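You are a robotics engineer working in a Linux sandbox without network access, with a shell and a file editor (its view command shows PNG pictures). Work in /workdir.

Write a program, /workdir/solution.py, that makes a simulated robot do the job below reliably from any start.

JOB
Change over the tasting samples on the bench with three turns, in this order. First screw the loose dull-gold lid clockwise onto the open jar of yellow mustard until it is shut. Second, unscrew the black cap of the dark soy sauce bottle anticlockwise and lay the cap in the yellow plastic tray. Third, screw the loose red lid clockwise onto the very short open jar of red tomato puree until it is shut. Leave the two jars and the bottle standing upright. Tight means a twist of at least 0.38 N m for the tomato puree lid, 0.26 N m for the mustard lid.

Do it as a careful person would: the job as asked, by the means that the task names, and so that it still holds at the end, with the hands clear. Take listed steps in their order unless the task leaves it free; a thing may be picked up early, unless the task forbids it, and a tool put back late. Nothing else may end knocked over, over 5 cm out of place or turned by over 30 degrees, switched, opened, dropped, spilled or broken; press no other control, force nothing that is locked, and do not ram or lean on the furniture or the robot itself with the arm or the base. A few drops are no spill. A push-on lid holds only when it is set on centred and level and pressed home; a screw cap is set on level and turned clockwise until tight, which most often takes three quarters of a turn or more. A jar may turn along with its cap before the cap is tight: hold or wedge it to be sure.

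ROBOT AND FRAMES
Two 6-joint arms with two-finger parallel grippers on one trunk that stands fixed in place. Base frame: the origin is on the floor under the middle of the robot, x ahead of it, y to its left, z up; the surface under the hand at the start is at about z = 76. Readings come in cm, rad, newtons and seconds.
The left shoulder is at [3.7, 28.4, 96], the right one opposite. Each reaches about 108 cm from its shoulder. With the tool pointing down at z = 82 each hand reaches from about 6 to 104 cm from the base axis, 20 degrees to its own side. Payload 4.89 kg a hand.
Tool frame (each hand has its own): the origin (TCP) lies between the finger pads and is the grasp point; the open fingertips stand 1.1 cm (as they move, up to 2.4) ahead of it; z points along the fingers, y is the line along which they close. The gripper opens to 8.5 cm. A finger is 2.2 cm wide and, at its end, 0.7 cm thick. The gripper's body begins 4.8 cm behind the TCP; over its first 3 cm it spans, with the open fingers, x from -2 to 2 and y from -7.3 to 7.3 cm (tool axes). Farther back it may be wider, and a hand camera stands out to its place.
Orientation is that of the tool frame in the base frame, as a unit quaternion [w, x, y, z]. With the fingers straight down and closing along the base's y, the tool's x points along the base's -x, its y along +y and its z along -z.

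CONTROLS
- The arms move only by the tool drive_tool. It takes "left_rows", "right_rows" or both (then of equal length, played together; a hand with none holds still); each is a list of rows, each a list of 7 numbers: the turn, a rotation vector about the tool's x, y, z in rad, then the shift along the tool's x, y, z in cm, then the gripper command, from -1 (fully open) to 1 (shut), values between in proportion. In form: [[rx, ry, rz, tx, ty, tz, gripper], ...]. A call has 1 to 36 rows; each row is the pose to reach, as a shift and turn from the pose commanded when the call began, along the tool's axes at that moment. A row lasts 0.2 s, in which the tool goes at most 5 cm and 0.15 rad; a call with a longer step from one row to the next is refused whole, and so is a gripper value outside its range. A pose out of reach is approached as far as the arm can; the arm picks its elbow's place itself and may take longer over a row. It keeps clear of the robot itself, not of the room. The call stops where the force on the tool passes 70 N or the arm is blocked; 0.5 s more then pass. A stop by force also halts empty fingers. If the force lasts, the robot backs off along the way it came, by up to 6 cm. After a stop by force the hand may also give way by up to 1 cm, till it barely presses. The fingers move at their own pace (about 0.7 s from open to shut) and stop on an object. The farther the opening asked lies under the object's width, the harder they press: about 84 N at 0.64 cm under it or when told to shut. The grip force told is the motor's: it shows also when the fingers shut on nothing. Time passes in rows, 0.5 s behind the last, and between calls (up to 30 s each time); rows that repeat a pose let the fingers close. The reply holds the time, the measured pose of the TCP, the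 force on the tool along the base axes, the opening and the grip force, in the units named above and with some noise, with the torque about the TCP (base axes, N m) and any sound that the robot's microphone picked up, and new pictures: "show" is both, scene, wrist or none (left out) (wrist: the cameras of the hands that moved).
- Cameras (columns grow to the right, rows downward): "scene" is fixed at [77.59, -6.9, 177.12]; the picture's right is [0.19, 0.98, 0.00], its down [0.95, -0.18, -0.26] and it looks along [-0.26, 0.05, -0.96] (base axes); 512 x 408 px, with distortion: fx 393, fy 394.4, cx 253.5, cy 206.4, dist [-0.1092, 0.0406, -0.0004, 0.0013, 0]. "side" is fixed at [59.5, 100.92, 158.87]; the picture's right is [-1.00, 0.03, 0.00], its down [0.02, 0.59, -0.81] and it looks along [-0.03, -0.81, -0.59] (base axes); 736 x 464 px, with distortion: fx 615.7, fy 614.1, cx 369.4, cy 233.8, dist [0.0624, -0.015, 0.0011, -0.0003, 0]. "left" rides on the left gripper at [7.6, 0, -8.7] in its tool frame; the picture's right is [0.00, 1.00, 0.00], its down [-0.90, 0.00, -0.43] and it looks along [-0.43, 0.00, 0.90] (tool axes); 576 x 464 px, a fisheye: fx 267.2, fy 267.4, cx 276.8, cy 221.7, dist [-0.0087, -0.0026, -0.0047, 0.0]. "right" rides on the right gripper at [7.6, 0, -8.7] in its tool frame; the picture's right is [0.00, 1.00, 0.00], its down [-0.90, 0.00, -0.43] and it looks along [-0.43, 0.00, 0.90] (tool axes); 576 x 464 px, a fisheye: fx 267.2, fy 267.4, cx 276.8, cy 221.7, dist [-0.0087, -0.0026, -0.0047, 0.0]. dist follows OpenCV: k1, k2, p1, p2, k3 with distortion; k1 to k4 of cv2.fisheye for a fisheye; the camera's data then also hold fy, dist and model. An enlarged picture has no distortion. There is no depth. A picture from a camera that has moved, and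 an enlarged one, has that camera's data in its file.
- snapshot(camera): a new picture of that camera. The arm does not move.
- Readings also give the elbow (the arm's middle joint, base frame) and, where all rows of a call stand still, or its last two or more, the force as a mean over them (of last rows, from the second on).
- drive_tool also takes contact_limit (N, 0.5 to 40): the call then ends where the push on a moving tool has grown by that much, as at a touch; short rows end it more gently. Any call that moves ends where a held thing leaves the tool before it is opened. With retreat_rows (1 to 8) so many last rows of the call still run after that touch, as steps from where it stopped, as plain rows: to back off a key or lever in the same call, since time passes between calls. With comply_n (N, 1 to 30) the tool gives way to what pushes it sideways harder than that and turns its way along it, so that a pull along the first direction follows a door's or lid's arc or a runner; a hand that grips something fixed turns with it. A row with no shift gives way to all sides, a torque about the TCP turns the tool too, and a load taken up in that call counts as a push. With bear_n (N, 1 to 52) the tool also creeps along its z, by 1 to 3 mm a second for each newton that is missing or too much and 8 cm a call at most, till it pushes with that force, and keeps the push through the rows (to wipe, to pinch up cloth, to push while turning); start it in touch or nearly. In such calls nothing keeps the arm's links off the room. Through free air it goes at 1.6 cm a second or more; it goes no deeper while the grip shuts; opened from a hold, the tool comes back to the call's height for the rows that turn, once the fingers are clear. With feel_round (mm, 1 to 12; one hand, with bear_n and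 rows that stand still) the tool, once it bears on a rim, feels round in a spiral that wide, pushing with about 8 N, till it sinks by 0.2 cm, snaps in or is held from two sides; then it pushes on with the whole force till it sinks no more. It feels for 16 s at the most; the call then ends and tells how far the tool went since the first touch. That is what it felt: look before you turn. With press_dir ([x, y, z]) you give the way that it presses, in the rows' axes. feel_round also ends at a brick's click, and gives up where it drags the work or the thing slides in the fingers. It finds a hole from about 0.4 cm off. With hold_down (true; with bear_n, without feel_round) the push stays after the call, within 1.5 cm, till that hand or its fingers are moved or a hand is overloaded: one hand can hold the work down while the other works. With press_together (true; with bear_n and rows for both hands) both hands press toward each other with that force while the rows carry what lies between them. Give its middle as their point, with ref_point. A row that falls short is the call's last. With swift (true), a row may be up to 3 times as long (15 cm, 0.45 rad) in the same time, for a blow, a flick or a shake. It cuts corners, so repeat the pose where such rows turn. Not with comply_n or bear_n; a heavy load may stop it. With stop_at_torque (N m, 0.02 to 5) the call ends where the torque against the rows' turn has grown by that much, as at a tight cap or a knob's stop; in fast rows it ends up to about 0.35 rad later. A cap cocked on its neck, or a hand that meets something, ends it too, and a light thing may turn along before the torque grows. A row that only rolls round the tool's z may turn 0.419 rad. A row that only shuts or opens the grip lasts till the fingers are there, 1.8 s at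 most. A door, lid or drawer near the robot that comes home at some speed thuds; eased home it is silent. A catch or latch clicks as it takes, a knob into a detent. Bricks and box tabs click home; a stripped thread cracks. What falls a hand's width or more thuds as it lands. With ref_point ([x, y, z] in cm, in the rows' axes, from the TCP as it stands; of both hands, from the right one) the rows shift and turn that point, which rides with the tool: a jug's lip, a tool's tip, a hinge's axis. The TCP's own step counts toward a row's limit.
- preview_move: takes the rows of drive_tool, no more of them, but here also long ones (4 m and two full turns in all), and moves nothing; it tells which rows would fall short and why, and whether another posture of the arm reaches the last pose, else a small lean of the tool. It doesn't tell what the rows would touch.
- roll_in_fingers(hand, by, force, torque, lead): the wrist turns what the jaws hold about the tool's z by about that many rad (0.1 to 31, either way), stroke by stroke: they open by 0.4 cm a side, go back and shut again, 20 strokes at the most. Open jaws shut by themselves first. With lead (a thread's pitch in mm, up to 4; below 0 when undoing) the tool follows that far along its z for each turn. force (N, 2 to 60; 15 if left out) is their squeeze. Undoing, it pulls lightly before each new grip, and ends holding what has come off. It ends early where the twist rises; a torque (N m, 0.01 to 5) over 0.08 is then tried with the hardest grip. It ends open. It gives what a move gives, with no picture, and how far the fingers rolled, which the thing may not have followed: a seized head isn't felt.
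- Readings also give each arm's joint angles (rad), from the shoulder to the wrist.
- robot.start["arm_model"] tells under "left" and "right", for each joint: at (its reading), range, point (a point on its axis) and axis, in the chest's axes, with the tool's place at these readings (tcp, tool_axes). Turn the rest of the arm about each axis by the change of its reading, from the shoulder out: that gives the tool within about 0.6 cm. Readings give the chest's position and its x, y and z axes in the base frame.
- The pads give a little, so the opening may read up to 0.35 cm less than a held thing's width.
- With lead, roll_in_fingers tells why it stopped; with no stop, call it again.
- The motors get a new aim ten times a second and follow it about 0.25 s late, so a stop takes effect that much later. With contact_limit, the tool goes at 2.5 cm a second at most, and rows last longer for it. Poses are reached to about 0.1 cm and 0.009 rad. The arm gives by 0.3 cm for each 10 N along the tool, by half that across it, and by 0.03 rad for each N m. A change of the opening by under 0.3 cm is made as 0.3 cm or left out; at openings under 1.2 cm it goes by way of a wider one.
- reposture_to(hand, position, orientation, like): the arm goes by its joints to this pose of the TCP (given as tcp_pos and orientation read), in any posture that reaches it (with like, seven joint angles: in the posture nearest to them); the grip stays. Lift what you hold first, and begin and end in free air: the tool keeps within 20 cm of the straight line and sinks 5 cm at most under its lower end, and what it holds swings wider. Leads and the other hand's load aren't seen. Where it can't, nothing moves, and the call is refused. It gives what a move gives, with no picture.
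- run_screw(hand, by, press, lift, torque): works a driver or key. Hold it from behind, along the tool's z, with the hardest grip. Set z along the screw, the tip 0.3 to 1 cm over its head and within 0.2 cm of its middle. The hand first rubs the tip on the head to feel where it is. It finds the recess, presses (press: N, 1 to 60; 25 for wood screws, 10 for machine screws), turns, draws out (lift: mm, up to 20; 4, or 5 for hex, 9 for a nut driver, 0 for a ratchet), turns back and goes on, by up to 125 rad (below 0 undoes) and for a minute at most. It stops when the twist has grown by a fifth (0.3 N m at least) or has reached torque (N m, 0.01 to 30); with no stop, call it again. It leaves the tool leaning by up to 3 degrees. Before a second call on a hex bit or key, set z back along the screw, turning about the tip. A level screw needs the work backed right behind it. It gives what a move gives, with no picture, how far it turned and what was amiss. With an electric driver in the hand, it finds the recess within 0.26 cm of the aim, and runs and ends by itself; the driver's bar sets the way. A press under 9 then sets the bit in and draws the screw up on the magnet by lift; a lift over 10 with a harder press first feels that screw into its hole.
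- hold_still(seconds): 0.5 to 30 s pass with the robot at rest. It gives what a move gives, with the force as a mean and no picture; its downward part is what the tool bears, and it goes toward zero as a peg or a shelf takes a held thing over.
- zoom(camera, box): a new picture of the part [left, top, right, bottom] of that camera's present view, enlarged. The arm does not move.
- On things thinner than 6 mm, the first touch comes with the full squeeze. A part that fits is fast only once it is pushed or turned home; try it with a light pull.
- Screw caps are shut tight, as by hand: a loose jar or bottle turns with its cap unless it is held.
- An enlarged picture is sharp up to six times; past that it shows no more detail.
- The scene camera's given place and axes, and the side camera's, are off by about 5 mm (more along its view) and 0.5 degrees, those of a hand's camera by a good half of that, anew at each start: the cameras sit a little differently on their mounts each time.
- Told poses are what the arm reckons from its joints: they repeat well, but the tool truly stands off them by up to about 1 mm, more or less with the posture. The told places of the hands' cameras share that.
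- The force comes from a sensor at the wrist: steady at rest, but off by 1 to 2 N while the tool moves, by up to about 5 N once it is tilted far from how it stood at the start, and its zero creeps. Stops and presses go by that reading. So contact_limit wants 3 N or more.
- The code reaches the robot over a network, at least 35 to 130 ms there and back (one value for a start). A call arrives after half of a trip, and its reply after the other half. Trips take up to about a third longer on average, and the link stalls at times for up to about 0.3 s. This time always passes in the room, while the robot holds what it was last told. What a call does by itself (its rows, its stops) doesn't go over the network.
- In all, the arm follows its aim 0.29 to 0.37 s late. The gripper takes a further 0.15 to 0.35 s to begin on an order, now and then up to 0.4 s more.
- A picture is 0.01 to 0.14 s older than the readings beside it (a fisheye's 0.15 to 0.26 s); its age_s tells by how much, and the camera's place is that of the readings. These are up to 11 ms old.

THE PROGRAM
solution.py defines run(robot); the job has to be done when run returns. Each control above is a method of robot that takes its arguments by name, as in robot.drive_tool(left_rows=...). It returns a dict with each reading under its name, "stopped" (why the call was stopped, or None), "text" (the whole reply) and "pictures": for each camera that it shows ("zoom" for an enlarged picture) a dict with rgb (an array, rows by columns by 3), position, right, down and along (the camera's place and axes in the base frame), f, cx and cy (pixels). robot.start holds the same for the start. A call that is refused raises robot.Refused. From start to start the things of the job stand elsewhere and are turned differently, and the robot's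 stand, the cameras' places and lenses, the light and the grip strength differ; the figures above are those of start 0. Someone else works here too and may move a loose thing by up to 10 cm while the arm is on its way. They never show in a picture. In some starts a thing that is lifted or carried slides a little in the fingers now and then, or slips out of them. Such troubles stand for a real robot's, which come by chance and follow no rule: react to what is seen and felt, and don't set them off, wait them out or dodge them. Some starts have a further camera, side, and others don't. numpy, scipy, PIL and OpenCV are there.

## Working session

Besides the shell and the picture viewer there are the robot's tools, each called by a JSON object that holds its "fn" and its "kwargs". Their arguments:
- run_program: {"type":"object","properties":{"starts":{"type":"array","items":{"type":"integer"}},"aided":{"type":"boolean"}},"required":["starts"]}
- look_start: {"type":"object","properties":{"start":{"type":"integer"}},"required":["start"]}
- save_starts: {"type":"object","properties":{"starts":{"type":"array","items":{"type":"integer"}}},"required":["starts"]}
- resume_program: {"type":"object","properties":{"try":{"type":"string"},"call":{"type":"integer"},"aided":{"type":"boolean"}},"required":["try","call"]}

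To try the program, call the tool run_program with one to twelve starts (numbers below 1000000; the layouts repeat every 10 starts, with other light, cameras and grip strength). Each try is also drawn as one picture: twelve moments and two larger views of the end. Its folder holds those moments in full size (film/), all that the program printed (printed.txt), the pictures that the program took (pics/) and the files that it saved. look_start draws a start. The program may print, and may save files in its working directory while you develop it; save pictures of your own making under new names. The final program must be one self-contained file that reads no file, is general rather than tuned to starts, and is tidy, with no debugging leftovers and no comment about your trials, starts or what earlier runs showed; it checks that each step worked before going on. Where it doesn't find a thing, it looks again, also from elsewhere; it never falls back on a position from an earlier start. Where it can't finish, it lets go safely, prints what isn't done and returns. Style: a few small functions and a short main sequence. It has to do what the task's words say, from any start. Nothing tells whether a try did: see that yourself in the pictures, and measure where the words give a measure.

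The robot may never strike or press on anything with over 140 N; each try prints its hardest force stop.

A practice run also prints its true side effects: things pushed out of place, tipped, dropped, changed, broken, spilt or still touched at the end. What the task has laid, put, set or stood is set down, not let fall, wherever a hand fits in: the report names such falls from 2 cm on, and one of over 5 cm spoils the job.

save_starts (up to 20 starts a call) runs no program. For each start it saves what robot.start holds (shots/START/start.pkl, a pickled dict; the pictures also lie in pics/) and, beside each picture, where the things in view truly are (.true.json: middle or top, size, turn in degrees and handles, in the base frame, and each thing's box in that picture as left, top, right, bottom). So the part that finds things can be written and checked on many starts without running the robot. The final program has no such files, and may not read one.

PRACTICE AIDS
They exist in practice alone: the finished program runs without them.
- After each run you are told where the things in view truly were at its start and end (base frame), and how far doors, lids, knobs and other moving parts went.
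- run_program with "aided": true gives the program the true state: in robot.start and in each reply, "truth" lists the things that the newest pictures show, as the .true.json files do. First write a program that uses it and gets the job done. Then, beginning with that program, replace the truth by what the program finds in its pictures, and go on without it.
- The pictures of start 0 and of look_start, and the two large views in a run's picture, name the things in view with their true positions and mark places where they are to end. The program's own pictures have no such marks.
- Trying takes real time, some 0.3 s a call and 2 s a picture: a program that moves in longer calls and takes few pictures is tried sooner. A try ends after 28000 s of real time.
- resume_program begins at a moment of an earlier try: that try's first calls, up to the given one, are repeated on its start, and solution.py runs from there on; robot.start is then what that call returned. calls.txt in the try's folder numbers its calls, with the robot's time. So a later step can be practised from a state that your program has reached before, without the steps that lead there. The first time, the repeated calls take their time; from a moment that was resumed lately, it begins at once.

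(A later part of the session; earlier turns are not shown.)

```bash
cd /workdir && cat dev/build.sh && dev/build.sh && wc solution.py && cat solution.py
```

```text
#!/bin/sh
# build.sh [extra dev files]: no argument = final program
cd /workdir && cat dev/p_head.py dev/p_arm.py dev/p_see.py dev/p_job.py "$@" > solution.py && python -c "import ast;ast.parse(open('solution.py').read())"
  899  5416 42337 solution.py
"""Change over the tasting samples: shut the mustard, uncap the soy sauce, shut the tomato puree.

For each turn one hand holds the vessel from the side while the other works from above.
Lengths are in cm, angles in rad, and heights of things are measured from the bench.
"""
from collections import namedtuple
from itertools import combinations, product
from math import prod

import cv2
import numpy as np
from scipy.spatial.transform import Rotation

Shape = namedtuple("Shape", "radius height")
SHAPES = {
    "mustard jar": Shape(2.7, 8.3), "mustard lid": Shape(2.5, 1.3),
    "puree jar": Shape(2.7, 5.4), "puree lid": Shape(2.7, 1.2),
    "soy bottle": Shape(2.7, 17.1), "soy cap": Shape(1.7, 2.6),
    "tray": Shape(8.5, 3.5),
}
VESSELS = ("mustard jar", "puree jar", "soy bottle")
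LIDS = ("mustard lid", "puree lid")
TIGHT = {"mustard lid": 0.42, "puree lid": 0.58}    # N m, with a margin over the 0.26 and 0.38 asked
# Side grips of a vessel as (height, downward pitch), and the height of the TCP that turns its lid.
SIDE_GRIPS = {"mustard jar": [(4.3, 0.35)], "puree jar": [(2.3, 0.35)], "soy bottle": [(6.0, 0.35), (8.0, 0.42)]}
TURN_HEIGHT = {"mustard jar": 9.6, "puree jar": 6.8, "soy bottle": 17.3}
CARRY_HEIGHT = {"mustard jar": 6.0, "puree jar": 3.6, "soy bottle": 17.0}
LOOK_HEIGHT = 23.0      # of the TCP: the fingertips pass over everything in the work area
STROKE = 0.8            # the upper hand turns this far either way without meeting the holding hand
LEAN = 0.45             # of the tool, to reach a tray that stands far off
WRIST_LIMIT = 3.03
HAND_LENGTH = 24.2
CAMERA_OFFSET = 7.6
OPEN = 8.5
ROUNDS = 16             # of looking and working, setbacks included
UP = np.array([0.0, 0.0, 1.0])


class Setback(Exception):
    """A step did not go as expected; the hands withdraw and the step starts afresh."""


def require(condition, trouble):
    if not condition:
        raise Setback(trouble)


def heading(angle):
    return np.array([np.cos(angle), np.sin(angle), 0.0])


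def tool_axes(yaw, tilt=0.0):
    """Fingers down with the camera toward -heading(yaw), then tilted away from the camera."""
    return Rotation.from_euler("ZY", [yaw, np.pi - tilt]).as_matrix()


def grip_opening(thing):
    return max(2 * SHAPES[thing].radius + 1.6, 5.8)


def fingertip_reach(opening):
    return np.interp(opening, [0, 3.4, 5.2, 6, 7, 8.5], [2.39, 2.3, 2.04, 1.9, 1.6, 1.06])


# ---------------------------------------------------------------- arms

class Arm:
    """One arm: its latest readings, its moves, and a model of its links as balls."""

    def __init__(self, robot, name):
        self.robot, self.name = robot, name
        self.side = 1 if name == "left" else -1
        self.base = np.add(robot.start["chest position"], [6.0, 42.0 * self.side, 0.0])
        self.grip, self.load, self.bias = -1.0, None, None
        self.read(robot.start)

    def read(self, reply):
        w, x, y, z = reply[self.name + "_orientation"]
        self.axes = Rotation.from_quat([x, y, z, w]).as_matrix()
        self.pos, self.force, self.torque, self.joints = (
            np.array(reply[f"{self.name}_{key}"]) for key in ("tcp_pos", "force", "ft_torque", "joint angles"))
        self.opening = reply[self.name + "_opening"]
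        return reply

    @property
    def yaw(self):
        """The yaw of the downward tool, not wrapped, so that it tells how far the wrist is wound."""
        wound = self.side * (self.joints[6] - self.joints[0])
        return wound + (np.arctan2(-self.axes[0, 1], self.axes[1, 1]) - wound + np.pi) % (2 * np.pi) - np.pi

    def plane(self, wrist):
        """The direction of the upright plane in which the arm folds to bring its wrist here."""
        x, y = (wrist - self.base)[:2]
        return np.arctan2(y, x) + self.side * np.arcsin(min(1.0, 13.3 / np.hypot(x, y)))

    def posture(self, pos, axes, flipped=False, opening=OPEN, least_bend=0.25):
        """(joint angles, balls as rows of x, y, z, radius) at a pose, or None if it is not well in reach."""
        wrist = pos - HAND_LENGTH * axes[:, 2]
        plane = self.plane(wrist)
        out, inward = heading(plane), heading(plane - self.side * np.pi / 2)
        bend = np.arccos(np.clip(axes[:, 2] @ inward, -1, 1)) * (-1 if flipped else 1)
        swing = (axes[:, 2] - np.cos(bend) * inward) * np.sign(bend)
        droop = (np.arctan2(swing @ out, swing[2]) - np.pi / 2 + 0.5) % (2 * np.pi) - 0.5
        link = np.sin(droop) * out + np.cos(droop) * UP
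        cuff = wrist - 10.0 * link - 13.3 * inward
        span = cuff - self.base
        elbow = np.arccos(np.clip((span @ span - 42.5 ** 2 - 39.2 ** 2) / (2 * 42.5 * 39.2), -1, 1))
        shoulder = np.arctan2(span @ out, span[2]) - np.arctan2(39.2 * np.sin(elbow), 42.5 + 39.2 * np.cos(elbow))
        pitch = shoulder + elbow - droop + np.pi / 2
        roll = np.arctan2(self.side * np.cross(link, axes[:, 0]) @ axes[:, 2], -link @ axes[:, 0])
        if not (least_bend < elbow < 2.7 and -1.0 < pitch < 4.6 and abs(roll) < WRIST_LIMIT):
            return None
        finger = opening / 2
        hand = np.array([[0, s * y, z, r] for s in (1, -1) for y, z, r in (
            (finger + 0.4, 0.4, 1.3), (finger + 1.0, -2.8, 1.6), (5.2, -6.3, 2.2))]
            + [[-4.2, 0, -11, 2.0], [8.1, 0, -11.4, 2.1]] + [[0, 0, -z, 4.0] for z in (10, 14, 18, 22, 26)])
        knee = self.base + 42.5 * (np.sin(shoulder) * out + np.cos(shoulder) * UP)
        balls = [np.column_stack([pos + hand[:, :3] @ axes.T, hand[:, 3]])]
        for start, end, radius, count in (
                (wrist, wrist - 12 * link, 4.2, 4), (wrist - 10 * link, cuff - 2 * inward, 4.2, 5),
                (cuff, knee, 4.5, 10), (knee + 14 * inward, self.base + 14 * inward, 6.0, 8),
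                (self.base, self.base - 12 * UP, 7.0, 2)):
            balls.append(np.column_stack([np.linspace(start, end, count), np.full(count, radius)]))
        return [-self.side * plane, shoulder, 0.0, elbow, pitch, bend, roll], np.vstack(balls)

    def drive(self, rows, **options):
        rows = [[*map(float, row), self.grip] for row in rows]
        return self.read(self.robot.drive_tool(**{self.name + "_rows": rows}, **options))

    def move(self, pos, axes=None, step=4.0, **options):
        """Go straight to a pose, turning the short way; returns why the move was stopped, if it was."""
        axes = self.axes if axes is None else axes
        while True:
            turn = Rotation.from_matrix(self.axes.T @ axes).as_rotvec()
            shift = self.axes.T @ (pos - self.pos)
            count = int(max(np.linalg.norm(turn) / 0.14, np.linalg.norm(shift) / step)) + 1
            rows = [np.r_[turn, shift] * k / count for k in range(1, min(count, 36) + 1)]
            stopped = self.drive(rows, **options)["stopped"]
            if stopped or count <= 36:
                return stopped

    def reach(self, pos, axes=None, step=4.0, within=0.5, **options):
        """Move, and make sure of arriving."""
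        for _ in range(3):
            stopped = self.move(pos, axes, step, **options)
            require(not stopped, f"the {self.name} hand was stopped: {stopped}")
            if np.linalg.norm(self.pos - pos) < within:
                return
        require(np.linalg.norm(self.pos - pos) < 0.6, f"the {self.name} hand fell short of its aim")

    def glide(self, pos, yaw, step=4.0, within=0.5):
        """Bring the downward tool to a place and yaw, winding the wrist through its range."""
        if abs(yaw - self.yaw) > 2.8:
            self.reach((self.pos + pos) / 2, tool_axes((self.yaw + yaw) / 2), step)
        self.reach(pos, tool_axes(yaw), step, within)

    def swing_to(self, pos, axes, flipped=False):
        """Go through free air by the joints, into the posture of the model."""
        x, y, z, w = Rotation.from_matrix(axes).as_quat()
        posture = self.posture(pos, axes, flipped)
        require(posture, f"the {self.name} arm has no posture for its place")
        like = [float(angle) for angle in posture[0]]
        self.read(self.robot.reposture_to(hand=self.name, position=pos.tolist(), orientation=[w, x, y, z], like=like))
        require(np.linalg.norm(self.pos - pos) < 1.0, f"the {self.name} arm did not get to its place")

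    def set_opening(self, width):
        self.grip = float(np.clip(1 - 2 * width / OPEN, -1, 1))
        self.drive([np.zeros(6)])

    def grasp(self, thing, slack=0.4):
        self.set_opening(0)
        require(abs(self.opening - 2 * SHAPES[thing].radius + 0.1) < slack, f"the fingers missed the {thing}")

    def release(self):
        self.load = None
        self.set_opening(self.opening + 1.2)

    def picture(self):
        """A picture from the hand's camera, after a pause, since pictures lag behind the readings."""
        self.drive([np.zeros(6)] * 2)
        return self.robot.snapshot(camera=self.name)["pictures"][self.name]


# ---------------------------------------------------------------- planning

Hold = namedtuple("Hold", "arm pos axes back balls swept yaws")
HAND_BALLS = 13


def gap(balls, others):
    distance = np.linalg.norm(balls[:, None, :3] - others[None, :, :3], axis=2)
    return (distance - balls[:, None, 3] - others[None, :, 3]).min()


class Bench:
    """What is known of the work place: its height, where things stand, and the side grip in use."""

    def __init__(self, robot):
        self.robot = robot
        self.arms = [Arm(robot, "left"), Arm(robot, "right")]
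        self.z = 76.0
        self.wanted = [thing for thing in SHAPES if thing != "soy cap"]     # what may be loose on the bench
        self.places, self.first_places, self.doubted_places = {}, {}, {}
        self.views, self.first_views, self.unseen = [], [], []
        self.hold = None

    def at(self, place, height):
        return np.array([place[0], place[1], self.z + height])

    def other(self, arm):
        return self.arms[arm is self.arms[0]]

    def room(self, balls, ignore=()):
        """The least distance from the balls to the things on the bench."""
        least = np.inf
        for thing, place in self.places.items():
            if thing not in ignore:
                aside = np.linalg.norm(balls[:, :2] - place, axis=1) - SHAPES[thing].radius
                above = balls[:, 2] - self.z - SHAPES[thing].height
                distance = np.where((aside > 0) & (above > 0), np.hypot(aside, above), np.maximum(aside, above))
                least = min(least, (distance - balls[:, 3]).min())
        return least

    def room_at(self, arm, pos, yaw, opening=OPEN, ignore=(), least_bend=0.25):
        """The room round a downward hand and its arm, or -inf out of reach."""
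        posture = arm.posture(pos, tool_axes(yaw), False, opening, least_bend)
        if posture is None or abs(yaw - arm.plane(pos)) > WRIST_LIMIT:
            return -np.inf
        return min(self.room(posture[1], ignore), gap(posture[1], self.hold.balls) if self.hold else np.inf)

    def best_yaw(self, arm, places, wish, opening=OPEN, ignore=(), ahead=0.0):
        """(room, yaw): the yaw nearest the wish that leaves room at all the places.

        With ahead, the TCP stands so far from each place, on the side away from the camera."""
        best = (-np.inf, wish)
        for yaw in wish + 0.3 * np.array(sorted(range(-19, 20), key=abs)):
            poses = [place + ahead * heading(yaw) for place in places]
            if abs(yaw - arm.plane(poses[0])) < WRIST_LIMIT - 0.2:
                room = min(self.room_at(arm, pos, yaw, opening, ignore) for pos in poses)
                if room > best[0] + 0.2:
                    best = (room, yaw)
                if room > 2.5:
                    break
        return best

    def arms_for(self, thing):
        """The nearer arm, and the farther one too if it reaches a thing well from above."""
        pos = self.at(self.places[thing], 10.0)
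        near, far = sorted(self.arms, key=lambda arm: np.linalg.norm(pos - arm.base))
        return [near, far] if far.posture(pos, tool_axes(0.0)) else [near]

    def way_room(self, thing, start, end, ignore=()):
        """The room that a thing has on a straight way over the bench."""
        way = np.array([[*self.at(p, 0.0), SHAPES[thing].radius] for p in np.linspace(start, end, 20)])
        return self.room(way, [thing, *ignore])


def side_grip(bench, arm, vessel, place, height, pitch, bearing):
    """(room, Hold) for a side grip from one direction, or None if an arm cannot do its part."""
    axes = tool_axes(bearing + np.pi, pitch - np.pi / 2)
    pos = bench.at(place, height) - axes[:, 2]
    back = pos - 7.0 * heading(bearing) + UP
    postures = [arm.posture(p, axes, True, opening) for p, opening in (
        (pos, 5.4), (pos, OPEN), (back, OPEN), (back + 12 * UP, OPEN), (back + 25 * UP, OPEN))]
    upper, top = bench.other(arm), bench.at(place, TURN_HEIGHT[vessel])
    plane, limit = upper.plane(top), WRIST_LIMIT - 0.2
    low, high = max(((max(middle - STROKE, plane - limit), min(middle + STROKE, plane + limit))
                     for middle in (bearing - np.pi, bearing + np.pi)), key=lambda yaws: yaws[1] - yaws[0])
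    turning = [upper.posture(top + rise * UP, tool_axes(yaw), opening=6.4)
               for yaw, rise in ((low, 0), (high, 0), ((low + high) / 2, 0), (high, 9))]
    if any(posture is None for posture in postures + turning):
        return None
    held = postures[0][1]
    rooms = [bench.room(balls, [vessel]) for _, balls in postures + turning]
    rooms += [min(gap(held[HAND_BALLS:], balls), gap(held, balls[HAND_BALLS:])) for _, balls in turning]
    rooms += [gap(balls[:HAND_BALLS + 4], balls[-10:]) for _, balls in postures]
    rooms.append((held[HAND_BALLS:-2, 2] - held[HAND_BALLS:-2, 3]).min() - bench.z - 3.0)
    return min(rooms), Hold(arm, pos, axes, back, held, np.vstack([balls for _, balls in postures]), (low, high))


def waiting_place(bench, hold, start):
    """(position, yaw) low over the bench where the upper hand keeps out of the holding arm's way, or None."""
    arm = bench.other(hold.arm)
    for y in np.linspace(start[1], 58.0 * arm.side, 16):
        pos = bench.at((start[0], y), 7.0)
        room, yaw = bench.best_yaw(arm, [pos], hold.yaws[1], 5.4)
        if room > 2.5 and gap(arm.posture(pos, tool_axes(yaw))[1], hold.swept) > 5.0:
            return pos, yaw
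    return None


def plan_hold(bench, vessel, place, errand, room):
    """The best side grip of a vessel at a place, such that the other hand can also get at its errand."""
    options = []
    for upper, (height, pitch), bearing in product(
            bench.arms_for(errand), SIDE_GRIPS[vessel], np.radians(np.arange(-84, 85, 4))):
        option = side_grip(bench, bench.other(upper), vessel, place, height, pitch, bearing)
< truncated lines 303-551 >
... and out to its own side."""
    pos = bench.at((38.0, 48.0 * arm.side), 36.0)
    if np.linalg.norm(arm.pos - pos) > 1.0:
        for rise in np.arange(bench.z + 28.0 - arm.pos[2], 0.0, -2.0):
            if arm.posture(arm.pos + rise * UP, tool_axes(arm.plane(arm.pos))):
                arm.reach(arm.pos + rise * UP)
                break
        arm.glide(pos, 0.0)


def travel(bench, arm, pos, yaw):
    """Go up, across and down to a place by the lowest way that leaves room for the arm and its load."""
    def room(start, end):
        least = np.inf
        for part in np.linspace(0, 1, int(np.linalg.norm(end - start) / 3) + 6):
            point = start + part * (end - start)
            point_yaw = arm.yaw + part * (yaw - arm.yaw)
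            least = min(least, bench.room_at(arm, point, point_yaw, arm.opening, least_bend=0.02))
            if arm.load:
                least = min(least, bench.room(np.array([[*(point + 0.3 * UP), 2.7]])))
        return least

    levels = bench.z + np.array([7.0, 10.0, 14.0, 18.0, 23.0, 27.0])
    ways = {(max(arm.pos[2], first), max(pos[2], last)) for first, last in product(levels, levels)}
    best = (-np.inf, None, None)
    for first, last in sorted(ways, key=sum):
        start, end = np.array([*arm.pos[:2], first]), np.array([*pos[:2], last])
        best = max(best, (room(start, end), start, end), key=lambda way: way[0])
        if best[0] > (2.0 if arm.load else 3.0):
            break
    require(best[0] > 0.5, f"the {arm.name} hand has no free way")
    step = 3.0 if arm.load else 4.5
    if best[1][2] > arm.pos[2] + 0.3:
        arm.reach(best[1], step=step)
    arm.glide(best[2], yaw, step)
    if best[2][2] > pos[2] + 0.3:
        arm.reach(pos, step=step)


def touch_down(arm, lowest):
    """Sink slowly until the hand or its load touches; returns the height of the fingertips."""
    stopped = arm.move(np.array([*arm.pos[:2], lowest]), step=0.15, contact_limit=4)
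    require(stopped, f"the {arm.name} hand felt nothing under it")
    require(not arm.load or arm.opening > 2.0, f"the {arm.load} slipped out")
    return arm.pos[2] - fingertip_reach(arm.opening)


def approach(bench, arm, thing, height, wish, onward=None):
    """Find a thing exactly and bring the open hand above it, turned so that it has room to grip at a height."""
    pinpoint(bench, arm, thing)
    place = bench.places[thing]
    grip = plan_grip(bench, thing, height, place if onward is None else onward, [arm], wish)
    require(grip, f"there is no room to grip the {thing}")
    arm.set_opening(grip_opening(thing))
    travel(bench, arm, bench.at(place, height + 5.0), grip[1])
    arm.glide(bench.at(place, height + 3.0), grip[1], within=0.1)


def pick_up(bench, arm, thing, wish):
    """Take a lid or cap off the bench, with the fingertips just above its lower edge."""
    approach(bench, arm, thing, 2.2, wish)
    floor = touch_down(arm, bench.z + 0.5)
    require(abs(floor - bench.z) < 0.7, f"a finger came down on something beside the {thing}")
    if thing in LIDS:
        bench.z = floor
    height = floor - bench.z + fingertip_reach(2 * SHAPES[thing].radius) + 0.15
    arm.reach(bench.at(bench.places.pop(thing), height), within=0.06)
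    arm.grasp(thing, 0.4 if thing in LIDS else 1.0)
    arm.load = thing
    arm.reach(arm.pos + 3.0 * UP, step=1.0)


def put_down(bench, arm):
    """Set what the hand holds down where it is, and let go."""
    floor = touch_down(arm, bench.z + 1.0)
    require(arm.load in VESSELS or floor < bench.z + 2.8, f"something is in the way under the {arm.load}")
    bench.places[arm.load] = arm.pos[:2].copy()
    arm.release()
    arm.reach(arm.pos + 6.0 * UP, step=2.0)


def lay_at(bench, arm, spot):
    """Carry the held lid or cap to a spot and lay it down, leaning the hand if the spot is far off."""
    above = bench.at(spot, 8.0)
    room, yaw = bench.best_yaw(arm, [above, above - 5.0 * UP], arm.yaw, arm.opening + 1.2, ["tray"])
    if room > 0.5:
        travel(bench, arm, above, yaw)
    else:
        yaw = arm.plane(above)
        travel(bench, arm, above - 12.0 * heading(yaw) + 5.0 * UP, yaw)
        arm.reach(above, tool_axes(yaw, LEAN), step=2.0)
    put_down(bench, arm)


def lay_aside(bench, arm):
    for spot in free_spots(bench, arm.pos[:2]):
        poses = [bench.at(spot, 3.0), bench.at(spot, 9.0)]
        if bench.way_room(arm.load, spot, spot) > 3.0 and bench.best_yaw(arm, poses, arm.yaw)[0] > 1.5:
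            return lay_at(bench, arm, spot)
    raise Setback(f"there is no room to lay the {arm.load} down")


def shift(bench, arm, vessel, spot):
    """Move a vessel to another spot, barely lifted."""
    height = CARRY_HEIGHT[vessel]
    approach(bench, arm, vessel, height, arm.yaw, spot)
    start = bench.places.pop(vessel)
    arm.reach(bench.at(start, height), step=0.6, contact_limit=5)
    arm.grasp("soy cap" if vessel == "soy bottle" else vessel, 0.7)
    arm.load = vessel
    lift = 0.6 if bench.way_room(vessel, start, spot) > 0.8 else 2.0
    arm.reach(bench.at(start, height + lift), step=0.5)
    arm.reach(bench.at(spot, height + lift), step=1.5)
    put_down(bench, arm)
    park(bench, arm)


def prepare(bench, vessel, errand):
    """Plan the side grip, first moving the vessel to a roomier spot if it needs one."""
    place = bench.places[vessel]
    least = min(bench.way_room(vessel, place, place, LIDS), 1.0) - 0.05
    for room in (2.0, 0.8):
        hold = plan_hold(bench, vessel, place, errand, room)
        if hold:
            return hold
        for spot in free_spots(bench, place):
            if bench.way_room(vessel, spot, spot) > 2 * room and bench.way_room(vessel, place, spot, LIDS) > least:
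                grip = plan_grip(bench, vessel, CARRY_HEIGHT[vessel], spot, bench.arms_for(vessel), 0.0)
                hold = grip and plan_hold(bench, vessel, spot, errand, room + 0.5)
                if hold:
                    shift(bench, grip[0], vessel, spot)
                    return hold
    raise Setback(f"no way was found to hold the {vessel}")


def ready_pose(bench, hold):
    """The pose of a side grip, swung round the shoulder to the arm's own side and drawn in and up."""
    arm = hold.arm
    wrist = bench.at((36.0, 34.0 * arm.side), 38.0)
    swing = arm.plane(wrist) - arm.plane(hold.pos - HAND_LENGTH * hold.axes[:, 2])
    axes = Rotation.from_rotvec(swing * UP).as_matrix() @ hold.axes
    return wrist + HAND_LENGTH * axes[:, 2], axes


def take_hold(bench, hold, vessel):
    """Grip a vessel from the side, making sure on the way that it is still in its place."""
    arm = hold.arm
    nudge = np.append(bench.places[vessel] - (hold.pos + hold.axes[:, 2])[:2], 0.0)
    require(np.linalg.norm(nudge) < 2.0, f"the {vessel} is not where the grip was planned")
    arm.set_opening(OPEN)
    arm.swing_to(*ready_pose(bench, hold), flipped=True)
    bench.hold = hold
    arm.reach(hold.back + 25.0 * UP, hold.axes)
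    for rise in (14.0, 0.0):
        arm.reach(hold.back + nudge + rise * UP, hold.axes, step=3.0)
        confirm(bench, arm, vessel)
    arm.reach(hold.pos + nudge, hold.axes, step=0.6, within=0.12, contact_limit=6)
    arm.grasp(vessel)


def let_go(bench):
    """Open the side grip, back away, and park that arm."""
    hold, arm = bench.hold, bench.hold.arm
    arm.set_opening(OPEN)
    if arm.pos[2] < hold.back[2] + 0.5:
        arm.reach(arm.pos + hold.back - hold.pos, step=1.5)
    arm.reach(np.array([*arm.pos[:2], max(arm.pos[2], hold.back[2] + 25.0)]))
    arm.reach(*ready_pose(bench, hold))
    arm.swing_to(bench.at((38.0, 48.0 * arm.side), 36.0), tool_axes(0.0))
    bench.hold = None


def clear_hands(bench):
    """Set down whatever is held, and withdraw both hands."""
    for arm in bench.arms:
        if bench.hold and arm is bench.hold.arm:
            continue
        if arm.load:
            arm.drive([np.zeros(6)] * 5)
        if arm.load in VESSELS and arm.opening > 2.0:
            put_down(bench, arm)
        elif arm.load and arm.opening > 2.0:
            lay_aside(bench, arm)
        elif arm.grip > 0.9:
            arm.release()
        park(bench, arm)
    if bench.hold:
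        let_go(bench)


# ---------------------------------------------------------------- lids

def regrip(arm, lid, pos, yaw):
    arm.set_opening(2 * SHAPES[lid].radius + 1.0)
    arm.glide(pos, yaw, within=0.1)
    arm.grasp(lid)


def grip_by_feel(bench, arm, vessel, lid):
    """Feel for the top of the lid on the held vessel and grip it to suit; returns how far it stands proud."""
    radius, height = SHAPES[lid]
    place, rim = arm.pos[:2], bench.z + SHAPES[vessel].height
    arm.reach(np.array([*place, rim + 5.0]), step=1.5, within=0.1)
    arm.set_opening(1.2 * radius)
    top = touch_down(arm, rim + 1.5)
    require(top - rim > (0.15 if lid in LIDS else -0.5), f"the {lid} is not on the {vessel}")
    arm.reach(arm.pos + 0.8 * UP)
    arm.set_opening(2 * radius + 1.4)
    arm.reach(np.array([*place, top - min(height - 0.15, 2.1) + fingertip_reach(2 * radius)]),
              step=0.5, within=0.07, contact_limit=6)
    arm.grasp(lid)
    return top - rim


def bear_and_turn(arm, angle, free):
    """Press lightly and turn clockwise, giving way to any side load; returns the twist then felt.

    free is the force and twist that the sensor read with the hand in the air."""
    load = arm.axes.T @ (arm.force - free[0])
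    give = np.clip(0.015 * load[:2], -0.15, 0.15)
    arm.drive([[0, 0, angle * part, *(give * part), 0] for part in (0.5, 1.0)], bear_n=7)
    return arm.torque[2] - free[1]


def seat(bench, arm, jar, lid):
    """Set the held lid level on the neck of the held jar; returns what the force sensor read in the air.

    The lid may have slid in the fingers, so it is let go on the jar and its height there is felt."""
    above = bench.at(bench.places[jar], SHAPES[jar].height + 3.8)
    travel(bench, arm, above + 1.5 * UP, bench.hold.yaws[1])
    arm.glide(above, bench.hold.yaws[1], within=0.08)
    arm.drive([np.zeros(6)] * 3)
    require(arm.opening > 2.0, f"the {lid} slipped out")
    free = (arm.force, arm.torque[2])
    for _ in range(4):
        arm.drive([np.zeros(6)] * 15, bear_n=10, feel_round=5)
        for _ in range(2):
            bear_and_turn(arm, 0.0, free)
        arm.release()
        if grip_by_feel(bench, arm, jar, lid) < SHAPES[lid].height - 0.3:
            return free
    raise Setback(f"the {lid} does not sink onto the neck")


def screw_tight(bench, arm, lid, free):
    """Turn the seated lid clockwise, in shorter turns as it gets snug, until it takes the twist."""
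    low, high = bench.hold.yaws
    turned, step, twist = 0.0, 0.25, 0.0
    while twist < TIGHT[lid]:
        require(turned < 16.0, f"the thread of the {lid} does not take")
        if arm.yaw - low < step / 2:
            regrip(arm, lid, arm.pos, high)
        twist = bear_and_turn(arm, step, free)
        turned += step
        if twist > 0.15:
            step = 0.05
    require(turned > 2.5, f"the {lid} is cocked")
    print(f"The {lid} is shut with {twist:.2f} N m, after a turn of {turned:.1f} rad.")
    arm.release()


def take_off(bench, arm, vessel, lid):
    """Turn the lid of the held vessel anticlockwise, stroke by stroke, until it follows a light pull."""
    low, high = bench.hold.yaws
    above = bench.at(bench.places[vessel], SHAPES[vessel].height + 5.5)
    travel(bench, arm, above, low)
    arm.glide(above, low, within=0.1)
    grip_by_feel(bench, arm, vessel, lid)
    for _ in range(int(25 / (high - low))):
        pos = arm.pos
        if not arm.move(pos + 0.8 * UP, step=0.1, contact_limit=6) and arm.opening > 2.0:
            arm.load = lid
            if lid not in bench.wanted:
                bench.wanted.append(lid)
            arm.reach(arm.pos + 3.5 * UP, step=0.5, contact_limit=8)
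            return
        regrip(arm, lid, pos, low)
        angles = np.linspace(0, arm.yaw - high, 18)[1:]
        arm.drive([[0, 0, angle, 0, 0, 0.3 * angle / (2 * np.pi)] for angle in angles])
    raise Setback(f"the {lid} does not come off")


# ---------------------------------------------------------------- the three turns

def hold_and_take_off(bench, vessel, lid, errand):
    """Hold a vessel and take its lid off; returns the arm that has the lid."""
    hold = prepare(bench, vessel, errand)
    arm = bench.other(hold.arm)
    pinpoint(bench, arm, vessel)
    park(bench, arm)
    take_hold(bench, hold, vessel)
    take_off(bench, arm, vessel, lid)
    return arm


def fetch_and_hold(bench, jar, lid):
    """Pick a lid up from the bench and hold its jar; returns the arm that has the lid."""
    hold = prepare(bench, jar, lid)
    arm = bench.other(hold.arm)
    pinpoint(bench, arm, jar)
    pick_up(bench, arm, lid, hold.yaws[1])
    waiting = waiting_place(bench, hold, arm.pos)
    require(waiting, "the hands are in each other's way")
    travel(bench, arm, *waiting)
    take_hold(bench, hold, jar)
    return arm


def shut_jar(bench, jar, lid):
    require(lid in bench.first_places, f"the {lid} was not found")
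    if lid in bench.places:
        arm = fetch_and_hold(bench, jar, lid)
    else:                       # a setback has left it on the jar
        arm = hold_and_take_off(bench, jar, lid, jar)
    free = seat(bench, arm, jar, lid)
    screw_tight(bench, arm, lid, free)
    bench.wanted.remove(lid)


def uncap_bottle(bench, bottle, cap):
    if cap in bench.places:     # a setback has left it on the bench
        arms = [arm for arm in bench.arms_for(cap) if arm in bench.arms_for("tray")]
        require(arms, f"no hand reaches both the {cap} and the tray")
        arm = arms[0]
        pick_up(bench, arm, cap, arm.yaw)
    else:
        arm = hold_and_take_off(bench, bottle, cap, "tray")
    lay_at(bench, arm, bench.places["tray"])


def turns_left(bench):
    """The turns that are not done, in their order, as (work, vessel, lid)."""
    cap_laid = "soy cap" in bench.places and np.linalg.norm(bench.places["soy cap"] - bench.places["tray"]) < 6.3
    turns = [(shut_jar, "mustard jar", "mustard lid"), (uncap_bottle, "soy bottle", "soy cap"),
             (shut_jar, "puree jar", "puree lid")]
    return [turn for turn in turns if (turn[2] in bench.wanted if turn[2] in LIDS else not cap_laid)]


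def run(robot):
    bench = Bench(robot)
    for rounds_left in reversed(range(ROUNDS)):
        try:
            clear_hands(bench)
            survey(bench)
            if not turns_left(bench) or rounds_left < 2:
                break
            work, vessel, lid = turns_left(bench)[0]
            work(bench, vessel, lid)
        except (Setback, robot.Refused) as trouble:
            print("Setback:", trouble)
    for _, vessel, lid in turns_left(bench):
        print(f"Not done: the {lid} is not", f"tight on the {vessel}" if lid in LIDS else "in the tray")
    for thing in bench.unseen:
        print(f"Not seen at the last look: the {thing}")
```

```bash
cd /workdir && sed -n 296,556p solution.py; awk 'length>120' solution.py | wc -l; diff dev/solution_v1.py solution.py
```

```text
            bench.arms_for(errand), SIDE_GRIPS[vessel], np.radians(np.arange(-84, 85, 4))):
        option = side_grip(bench, bench.other(upper), vessel, place, height, pitch, bearing)
        if option and option[0] > room:
            low, high = option[1].yaws
            options.append((min(option[0], 5.0) + 2 * (high - low) - abs(bearing), option[1]))
    for _, hold in sorted(options, key=lambda option: -option[0]):
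        if errand not in LIDS or waiting_place(bench, hold, bench.places[errand]):
            return hold
    return None


def plan_grip(bench, thing, height, onward, arms, wish):
    """(arm, yaw) that leave room to grip a thing from above and go on with it to a spot, or None."""
    place = bench.places[thing]
    poses = [bench.at(p, height) for p in np.linspace(place, onward, 6)]
    poses += [bench.at(p, height + 6.0) for p in (place, onward)]
    for arm in arms:
        room, yaw = bench.best_yaw(arm, poses, wish, grip_opening(thing), [thing])
        if room > 0.5:
            return arm, yaw
    return None


def free_spots(bench, start):
    """Spots round a place, nearest first, that lie among the things of the job or on bare bench beside them."""
    outline = cv2.convexHull(np.float32(list(bench.first_places.values())))
    for distance, angle in product(np.arange(4, 41, 4), np.radians(np.arange(0, 360, 20))):
        spot = start + distance * heading(angle)[:2]
        depth = cv2.pointPolygonTest(outline, tuple(map(float, spot)), True)
        if depth > -1.0 or (depth > -8.0 and is_bare(bench, spot)):
            yield spot

# ---------------------------------------------------------------- seeing

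# How a thing looks from any side: rings round its axis, as (height, inner radius, outer radius, colour).
LOOKS = {
    "tray": [(2.0, 0, 5.0, "deep yellow"), (2.0, 0, 9.0, "deep yellow"), (2.0, 10.0, 12.0, "not yellow")],
    "mustard lid": [(1.0, 0, 2.4, "yellow"), (1.0, 0, 2.4, "not deep yellow"), (1.0, 3.0, 4.5, "not yellow")],
    "puree lid": [(1.0, 0, 2.6, "red"), (1.0, 0, 2.6, "not dark"), (1.0, 3.2, 4.7, "not red")],
    "soy bottle": [(9.0, 0, 2.3, "dark"), (5.0, 0, 2.5, "not bench"), (1.0, 0, 2.5, "not bench"),
                   (9.5, 3.0, 4.5, "not dark"), (9.5, 3.0, 5.5, "bench"), (0.0, 3.0, 5.5, "bench")],
    "mustard jar": [(6.0, 0, 2.4, "yellow"), (3.5, 0, 2.5, "yellow"), (1.0, 0, 2.5, "not bench"),
                    (6.5, 3.0, 4.5, "not yellow"), (0.0, 3.2, 4.7, "bench")],
    "puree jar": [(4.3, 0, 2.6, "red"), (1.0, 0, 2.5, "not bench"), (4.3, 3.0, 4.5, "not red"),
                  (0.0, 3.2, 4.7, "bench")],
    "soy cap": [(2.0, 0, 1.5, "dark"), (2.0, 0, 1.5, "not red"), (2.0, 2.5, 4.0, "not dark")],
    "cap on bottle": [(16.0, 0, 1.5, "dark"), (17.0, 2.2, 3.5, "not dark")],
}
LEAST_LIKENESS = {"tray": 0.25, "mustard lid": 0.65, "puree lid": 0.6, "soy bottle": 0.06, "mustard jar": 0.15,
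                  "puree jar": 0.2, "soy cap": 0.5}
# Places of the TCP, for the left hand, from which the bench is looked over: at first, and if a thing is missing.
VIEWPOINTS = ([(60.0, 38.0), (50.0, 22.0), (62.0, 6.0)], [(48.0, 38.0), (66.0, 22.0), (48.0, 6.0)])
CELL = 0.5
GRID = np.stack(np.meshgrid(np.arange(36, 108, CELL), np.arange(-66, 56, CELL), indexing="ij"), axis=-1)
WITHIN_REACH = np.clip((114.0 - np.linalg.norm(GRID, axis=2)) / 12.0, 0, 1)


def ramp(value, low, high):
    return np.clip((value - low) / (high - low), 0, 1)


class View:
    """A picture from a hand camera, white-balanced on the bench and sorted into colours."""

    def __init__(self, picture):
        self.picture = picture
        rgb = cv2.GaussianBlur(picture["rgb"].astype(np.float32), (0, 0), 0.8)
        light = rgb.sum(axis=2)
        low, high = np.percentile(light, [72, 92])
        self.rgb = rgb / np.median(rgb[(light >= low) & (light <= high)], axis=0)
        hue, saturation, value = cv2.split(cv2.cvtColor(self.rgb, cv2.COLOR_RGB2HSV))
        hue = (hue + 180) % 360 - 180
        yellow = ramp(abs(hue - 53), 20, 12) * ramp(saturation, 0.12, 0.28)
        self.colours = {
            "yellow": yellow, "deep yellow": yellow * ramp(saturation, 0.55, 0.7),
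            "red": ramp(abs(hue - 3), 26, 16) * ramp(saturation, 0.25, 0.45),
            "dark": ramp(value, 0.62, 0.42), "bench": ramp(saturation, 0.2, 0.1) * ramp(value, 0.4, 0.6),
        }

    def sample(self, image, points):
        """The image at the points, and whether they are in view and clear of the hand's own fingers."""
        p = self.picture
        x, y, z = np.moveaxis((points - p["position"]) @ np.transpose([p["right"], p["down"], p["along"]]), -1, 0)
        angle = np.arctan2(np.hypot(x, y), z)
        scale = angle * np.polyval([*p["dist"][::-1], 1.0], angle ** 2) / np.maximum(np.hypot(x, y), 1e-6)
        x, y = x * scale, y * scale
        seen = (angle < 1.0) & (y > -0.8) & (y < np.where(abs(x) < 0.3, 0.55, 0.14))
        columns, rows = np.float32(p["cx"] + p["f"] * x), np.float32(p["cy"] + p["fy"] * y)
        return cv2.remap(image, columns, rows, cv2.INTER_LINEAR), seen


def distances(place):
    return np.linalg.norm(GRID - place, axis=2)


def on_level(points, z):
    return np.concatenate([points, np.full_like(points[..., :1], z)], axis=-1)


def ring_mean(layer, inner, outer):
    steps = CELL * np.arange(-int(outer / CELL), int(outer / CELL) + 1)
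    radius = np.hypot(*np.meshgrid(steps, steps))
    ring = np.float32((radius >= inner) & (radius <= outer))
    return cv2.filter2D(np.float32(layer), -1, ring / ring.sum())


def likeness(bench, views, thing):
    """For each cell of the grid, from 0 to 1, how well the views agree that the thing stands there."""
    score = 1.0
    capped = thing == "soy bottle" and "soy cap" not in bench.wanted
    for height, inner, outer, colour in LOOKS[thing] + LOOKS["cap on bottle"] * capped:
        total = count = 0.0
        for view in views:
            share, seen = view.sample(view.colours[colour.removeprefix("not ")], on_level(GRID, bench.z + height))
            total = total + seen * (1 - share if colour.startswith("not ") else share)
            count = count + seen
        count = np.maximum(ring_mean(count, inner, outer), 0.8 * min(len(views), 2))
        score = score * ring_mean(total, inner, outer) / count
    return score


def round_centre(bench, view, thing, guess):
    """The centre of the circles that a thing shows from straight above, and how clear they are."""
    radius, height = SHAPES["soy cap" if thing == "soy bottle" else thing].radius, SHAPES[thing].height
    angles, radii = np.meshgrid(np.linspace(0, 2 * np.pi, 72, endpoint=False), radius * np.linspace(0.75, 1.25, 21))
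    rings = np.stack([radii * np.cos(angles), radii * np.sin(angles)], axis=-1)
    image = np.log(view.rgb + 0.05)
    image -= 0.7 * image.mean(axis=2, keepdims=True)

    def blur(centre):
        steps = np.diff(view.sample(image, on_level(centre + rings, bench.z + height))[0], axis=0)
        return -np.sum(np.clip(steps, -0.06, 0.06).mean(axis=1) ** 2)

    centre = guess
    for step, count in ((0.15, 10), (0.03, 6)):
        centre = min(centre + step * np.array(list(product(range(-count, count + 1), repeat=2))), key=blur)
    return centre, np.sqrt(-blur(centre))


def is_bare(bench, spot):
    """Whether some view shows plain bench all round a spot."""
    patch = on_level(GRID[distances(spot) < 4.6][None], bench.z)
    for view in bench.views if patch.size else []:
        colours, seen = view.sample(view.rgb, patch)
        if seen.all() and colours.min() > max(0.75 * colours.max(), 0.5):
            return True
    return False


def candidates(bench, thing):
    """The likeliest places of a thing as (likeness, place), with None as the place for its not being there."""
    score = likeness(bench, bench.views, thing) * WITHIN_REACH
    if thing == "soy cap":      # small dark things that were there from the first are not the cap
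        score -= cv2.dilate(likeness(bench, bench.first_views, thing), np.ones((5, 5)))
    if thing in bench.places:
        score *= np.where(distances(bench.places[thing]) < 12.0, 1.0, 0.6)
    found = [(LEAST_LIKENESS[thing], None)]
    while len(found) < 4 and score.max() > LEAST_LIKENESS[thing]:
        place = GRID[np.unravel_index(np.argmax(score), score.shape)]
        found.append((score.max(), place))
        score *= distances(place) > 4.0
    return found


def find_things(bench):
    """The places of the wanted things that fit the views best, with no two things in one spot."""
    choices = product(*(candidates(bench, thing) for thing in bench.wanted))
    for choice in sorted(choices, key=lambda choice: -prod(score for score, _ in choice)):
        places = {thing: place for thing, (_, place) in zip(bench.wanted, choice) if place is not None}
        pairs = combinations([place for thing, place in places.items() if thing != "tray"], 2)
        if all(np.linalg.norm(one - other) > 3.9 for one, other in pairs):
            return places


def cap_fell_back(bench):
    """Whether the soy cap, having slipped out of the fingers, sits on its bottle again."""
    if "soy cap" not in bench.wanted or "soy cap" in bench.places or "soy bottle" not in bench.places:
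        return False
    return likeness(bench, bench.views, "cap on bottle")[distances(bench.places["soy bottle"]) < 1.0].max() > 0.55


def survey(bench):
    """Look the bench over with both hands, and again from other places if a thing is missing."""
    bench.views = []
    for viewpoints in VIEWPOINTS:
        for arm in bench.arms:
            for x, y in viewpoints:
                arm.reach(bench.at((x, y * arm.side), 36.0), tool_axes(0.0, 0.25), step=4.8)
                bench.views.append(View(arm.picture()))
            park(bench, arm)
        if cap_fell_back(bench):
            bench.wanted.remove("soy cap")
        found = find_things(bench)
        bench.unseen = [thing for thing in bench.wanted if thing not in found]
        if not bench.unseen:
            break
    bench.places.update(found)
    bench.first_places = {**found, **bench.first_places}
    bench.first_views = bench.first_views or bench.views
    for thing in (*VESSELS, "tray"):
        require(thing in bench.places, f"the {thing} was not found")


def confirm(bench, arm, thing):
    """Make sure, by a look from where the hand is, that a thing has not been moved.

    A place that was doubted before, and where the thing has since been measured anew, is trusted."""
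    place = bench.places[thing]
    if np.linalg.norm(place - bench.doubted_places.get(thing, np.inf)) > 0.7:
        score = likeness(bench, [View(arm.picture())], thing)
        if score[distances(place) < 1.2].max() < max(0.7 * score[distances(place) < 11.0].max(), 0.015):
            bench.doubted_places[thing] = place
            raise Setback(f"the {thing} has been moved")


def look_down(bench, arm, thing, wish):
    """Bring the camera straight above a round thing; returns its centre as this camera tells it, and the yaw."""
    centre = bench.places[thing]
    for _ in range(3):
        above = bench.at(centre, max(LOOK_HEIGHT, SHAPES[thing].height + 13.0))
        room, wish = bench.best_yaw(arm, [above], wish, ahead=CAMERA_OFFSET)
        require(room > 1.0, f"the {thing} cannot be looked at from above")
        travel(bench, arm, above + CAMERA_OFFSET * heading(wish), wish)
        centre, clarity = round_centre(bench, View(arm.picture()), thing, centre)
        require(clarity > 0.06 and np.linalg.norm(centre - bench.places[thing]) < 2.2, f"the {thing} has been moved")
        if np.linalg.norm(centre - above[:2]) < 0.7:
            return centre, wish
    raise Setback(f"the {thing} is not seen clearly")


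def plane_turn(yaw):
    return np.array([heading(yaw)[:2], heading(yaw + np.pi / 2)[:2]]).T


def pinpoint(bench, arm, thing):
    """Measure the place of a round thing to about a millimetre.

    A camera sits a little off on its mount; two looks at one thing with the hand turned round tell by how much."""
    if arm.bias is None:
        near = min((other for other in bench.places if other not in ("tray", "soy cap")),
                   key=lambda other: np.linalg.norm(bench.places[other] - (55.0, 25.0 * arm.side)))
        (first, yaw), (second, other_yaw) = (look_down(bench, arm, near, wish) for wish in (-np.pi / 2, np.pi / 2))
        require(abs(yaw - other_yaw) > 1.0, f"the {arm.name} camera could not be calibrated")
        arm.bias = np.linalg.solve(plane_turn(yaw) - plane_turn(other_yaw), first - second)
    centre, yaw = look_down(bench, arm, thing, arm.yaw)
    bench.places[thing] = centre - plane_turn(yaw) @ arm.bias

# ---------------------------------------------------------------- handling

def park(bench, arm):
    """Take an empty hand up and out to its own side."""
    pos = bench.at((38.0, 48.0 * arm.side), 36.0)
    if np.linalg.norm(arm.pos - pos) > 1.0:
        for rise in np.arange(bench.z + 28.0 - arm.pos[2], 0.0, -2.0):
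            if arm.posture(arm.pos + rise * UP, tool_axes(arm.plane(arm.pos))):
                arm.reach(arm.pos + rise * UP)
                break
        arm.glide(pos, 0.0)


def travel(bench, arm, pos, yaw):
0
341a342
>     "cap on bottle": [(16.0, 0, 1.5, "dark"), (17.0, 2.2, 3.5, "not dark")],
343d343
< CAP_ON_BOTTLE = [(16.0, 0, 1.5, "dark"), (17.0, 2.2, 3.5, "not dark")]
345c345
<                   "puree jar": 0.2, "soy cap": 0.35}
---
>                   "puree jar": 0.2, "soy cap": 0.5}
406c406
<     for height, inner, outer, colour in LOOKS[thing] + CAP_ON_BOTTLE * capped:
---
>     for height, inner, outer, colour in LOOKS[thing] + LOOKS["cap on bottle"] * capped:
469a470,476
> def cap_fell_back(bench):
>     """Whether the soy cap, having slipped out of the fingers, sits on its bottle again."""
>     if "soy cap" not in bench.wanted or "soy cap" in bench.places or "soy bottle" not in bench.places:
>         return False
>     return likeness(bench, bench.views, "cap on bottle")[distances(bench.places["soy bottle"]) < 1.0].max() > 0.55
> 
> 
478a486,487
>         if cap_fell_back(bench):
>             bench.wanted.remove("soy cap")
806,807d814
<         angles = np.linspace(0, arm.yaw - high, 18)[1:]
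<         arm.drive([[0, 0, angle, 0, 0, 0.3 * angle / (2 * np.pi)] for angle in angles])
815a823,824
>         angles = np.linspace(0, arm.yaw - high, 18)[1:]
>         arm.drive([[0, 0, angle, 0, 0, 0.3 * angle / (2 * np.pi)] for angle in angles])
872c881
<     return [(work, vessel, lid) for work, vessel, lid in turns if (lid in bench.wanted if lid in LIDS else not cap_laid)]
---
>     return [turn for turn in turns if (turn[2] in bench.wanted if turn[2] in LIDS else not cap_laid)]
```

```bash
cd /workdir && cp solution.py dev/solution_v2.py
```

```text
(no output)
```

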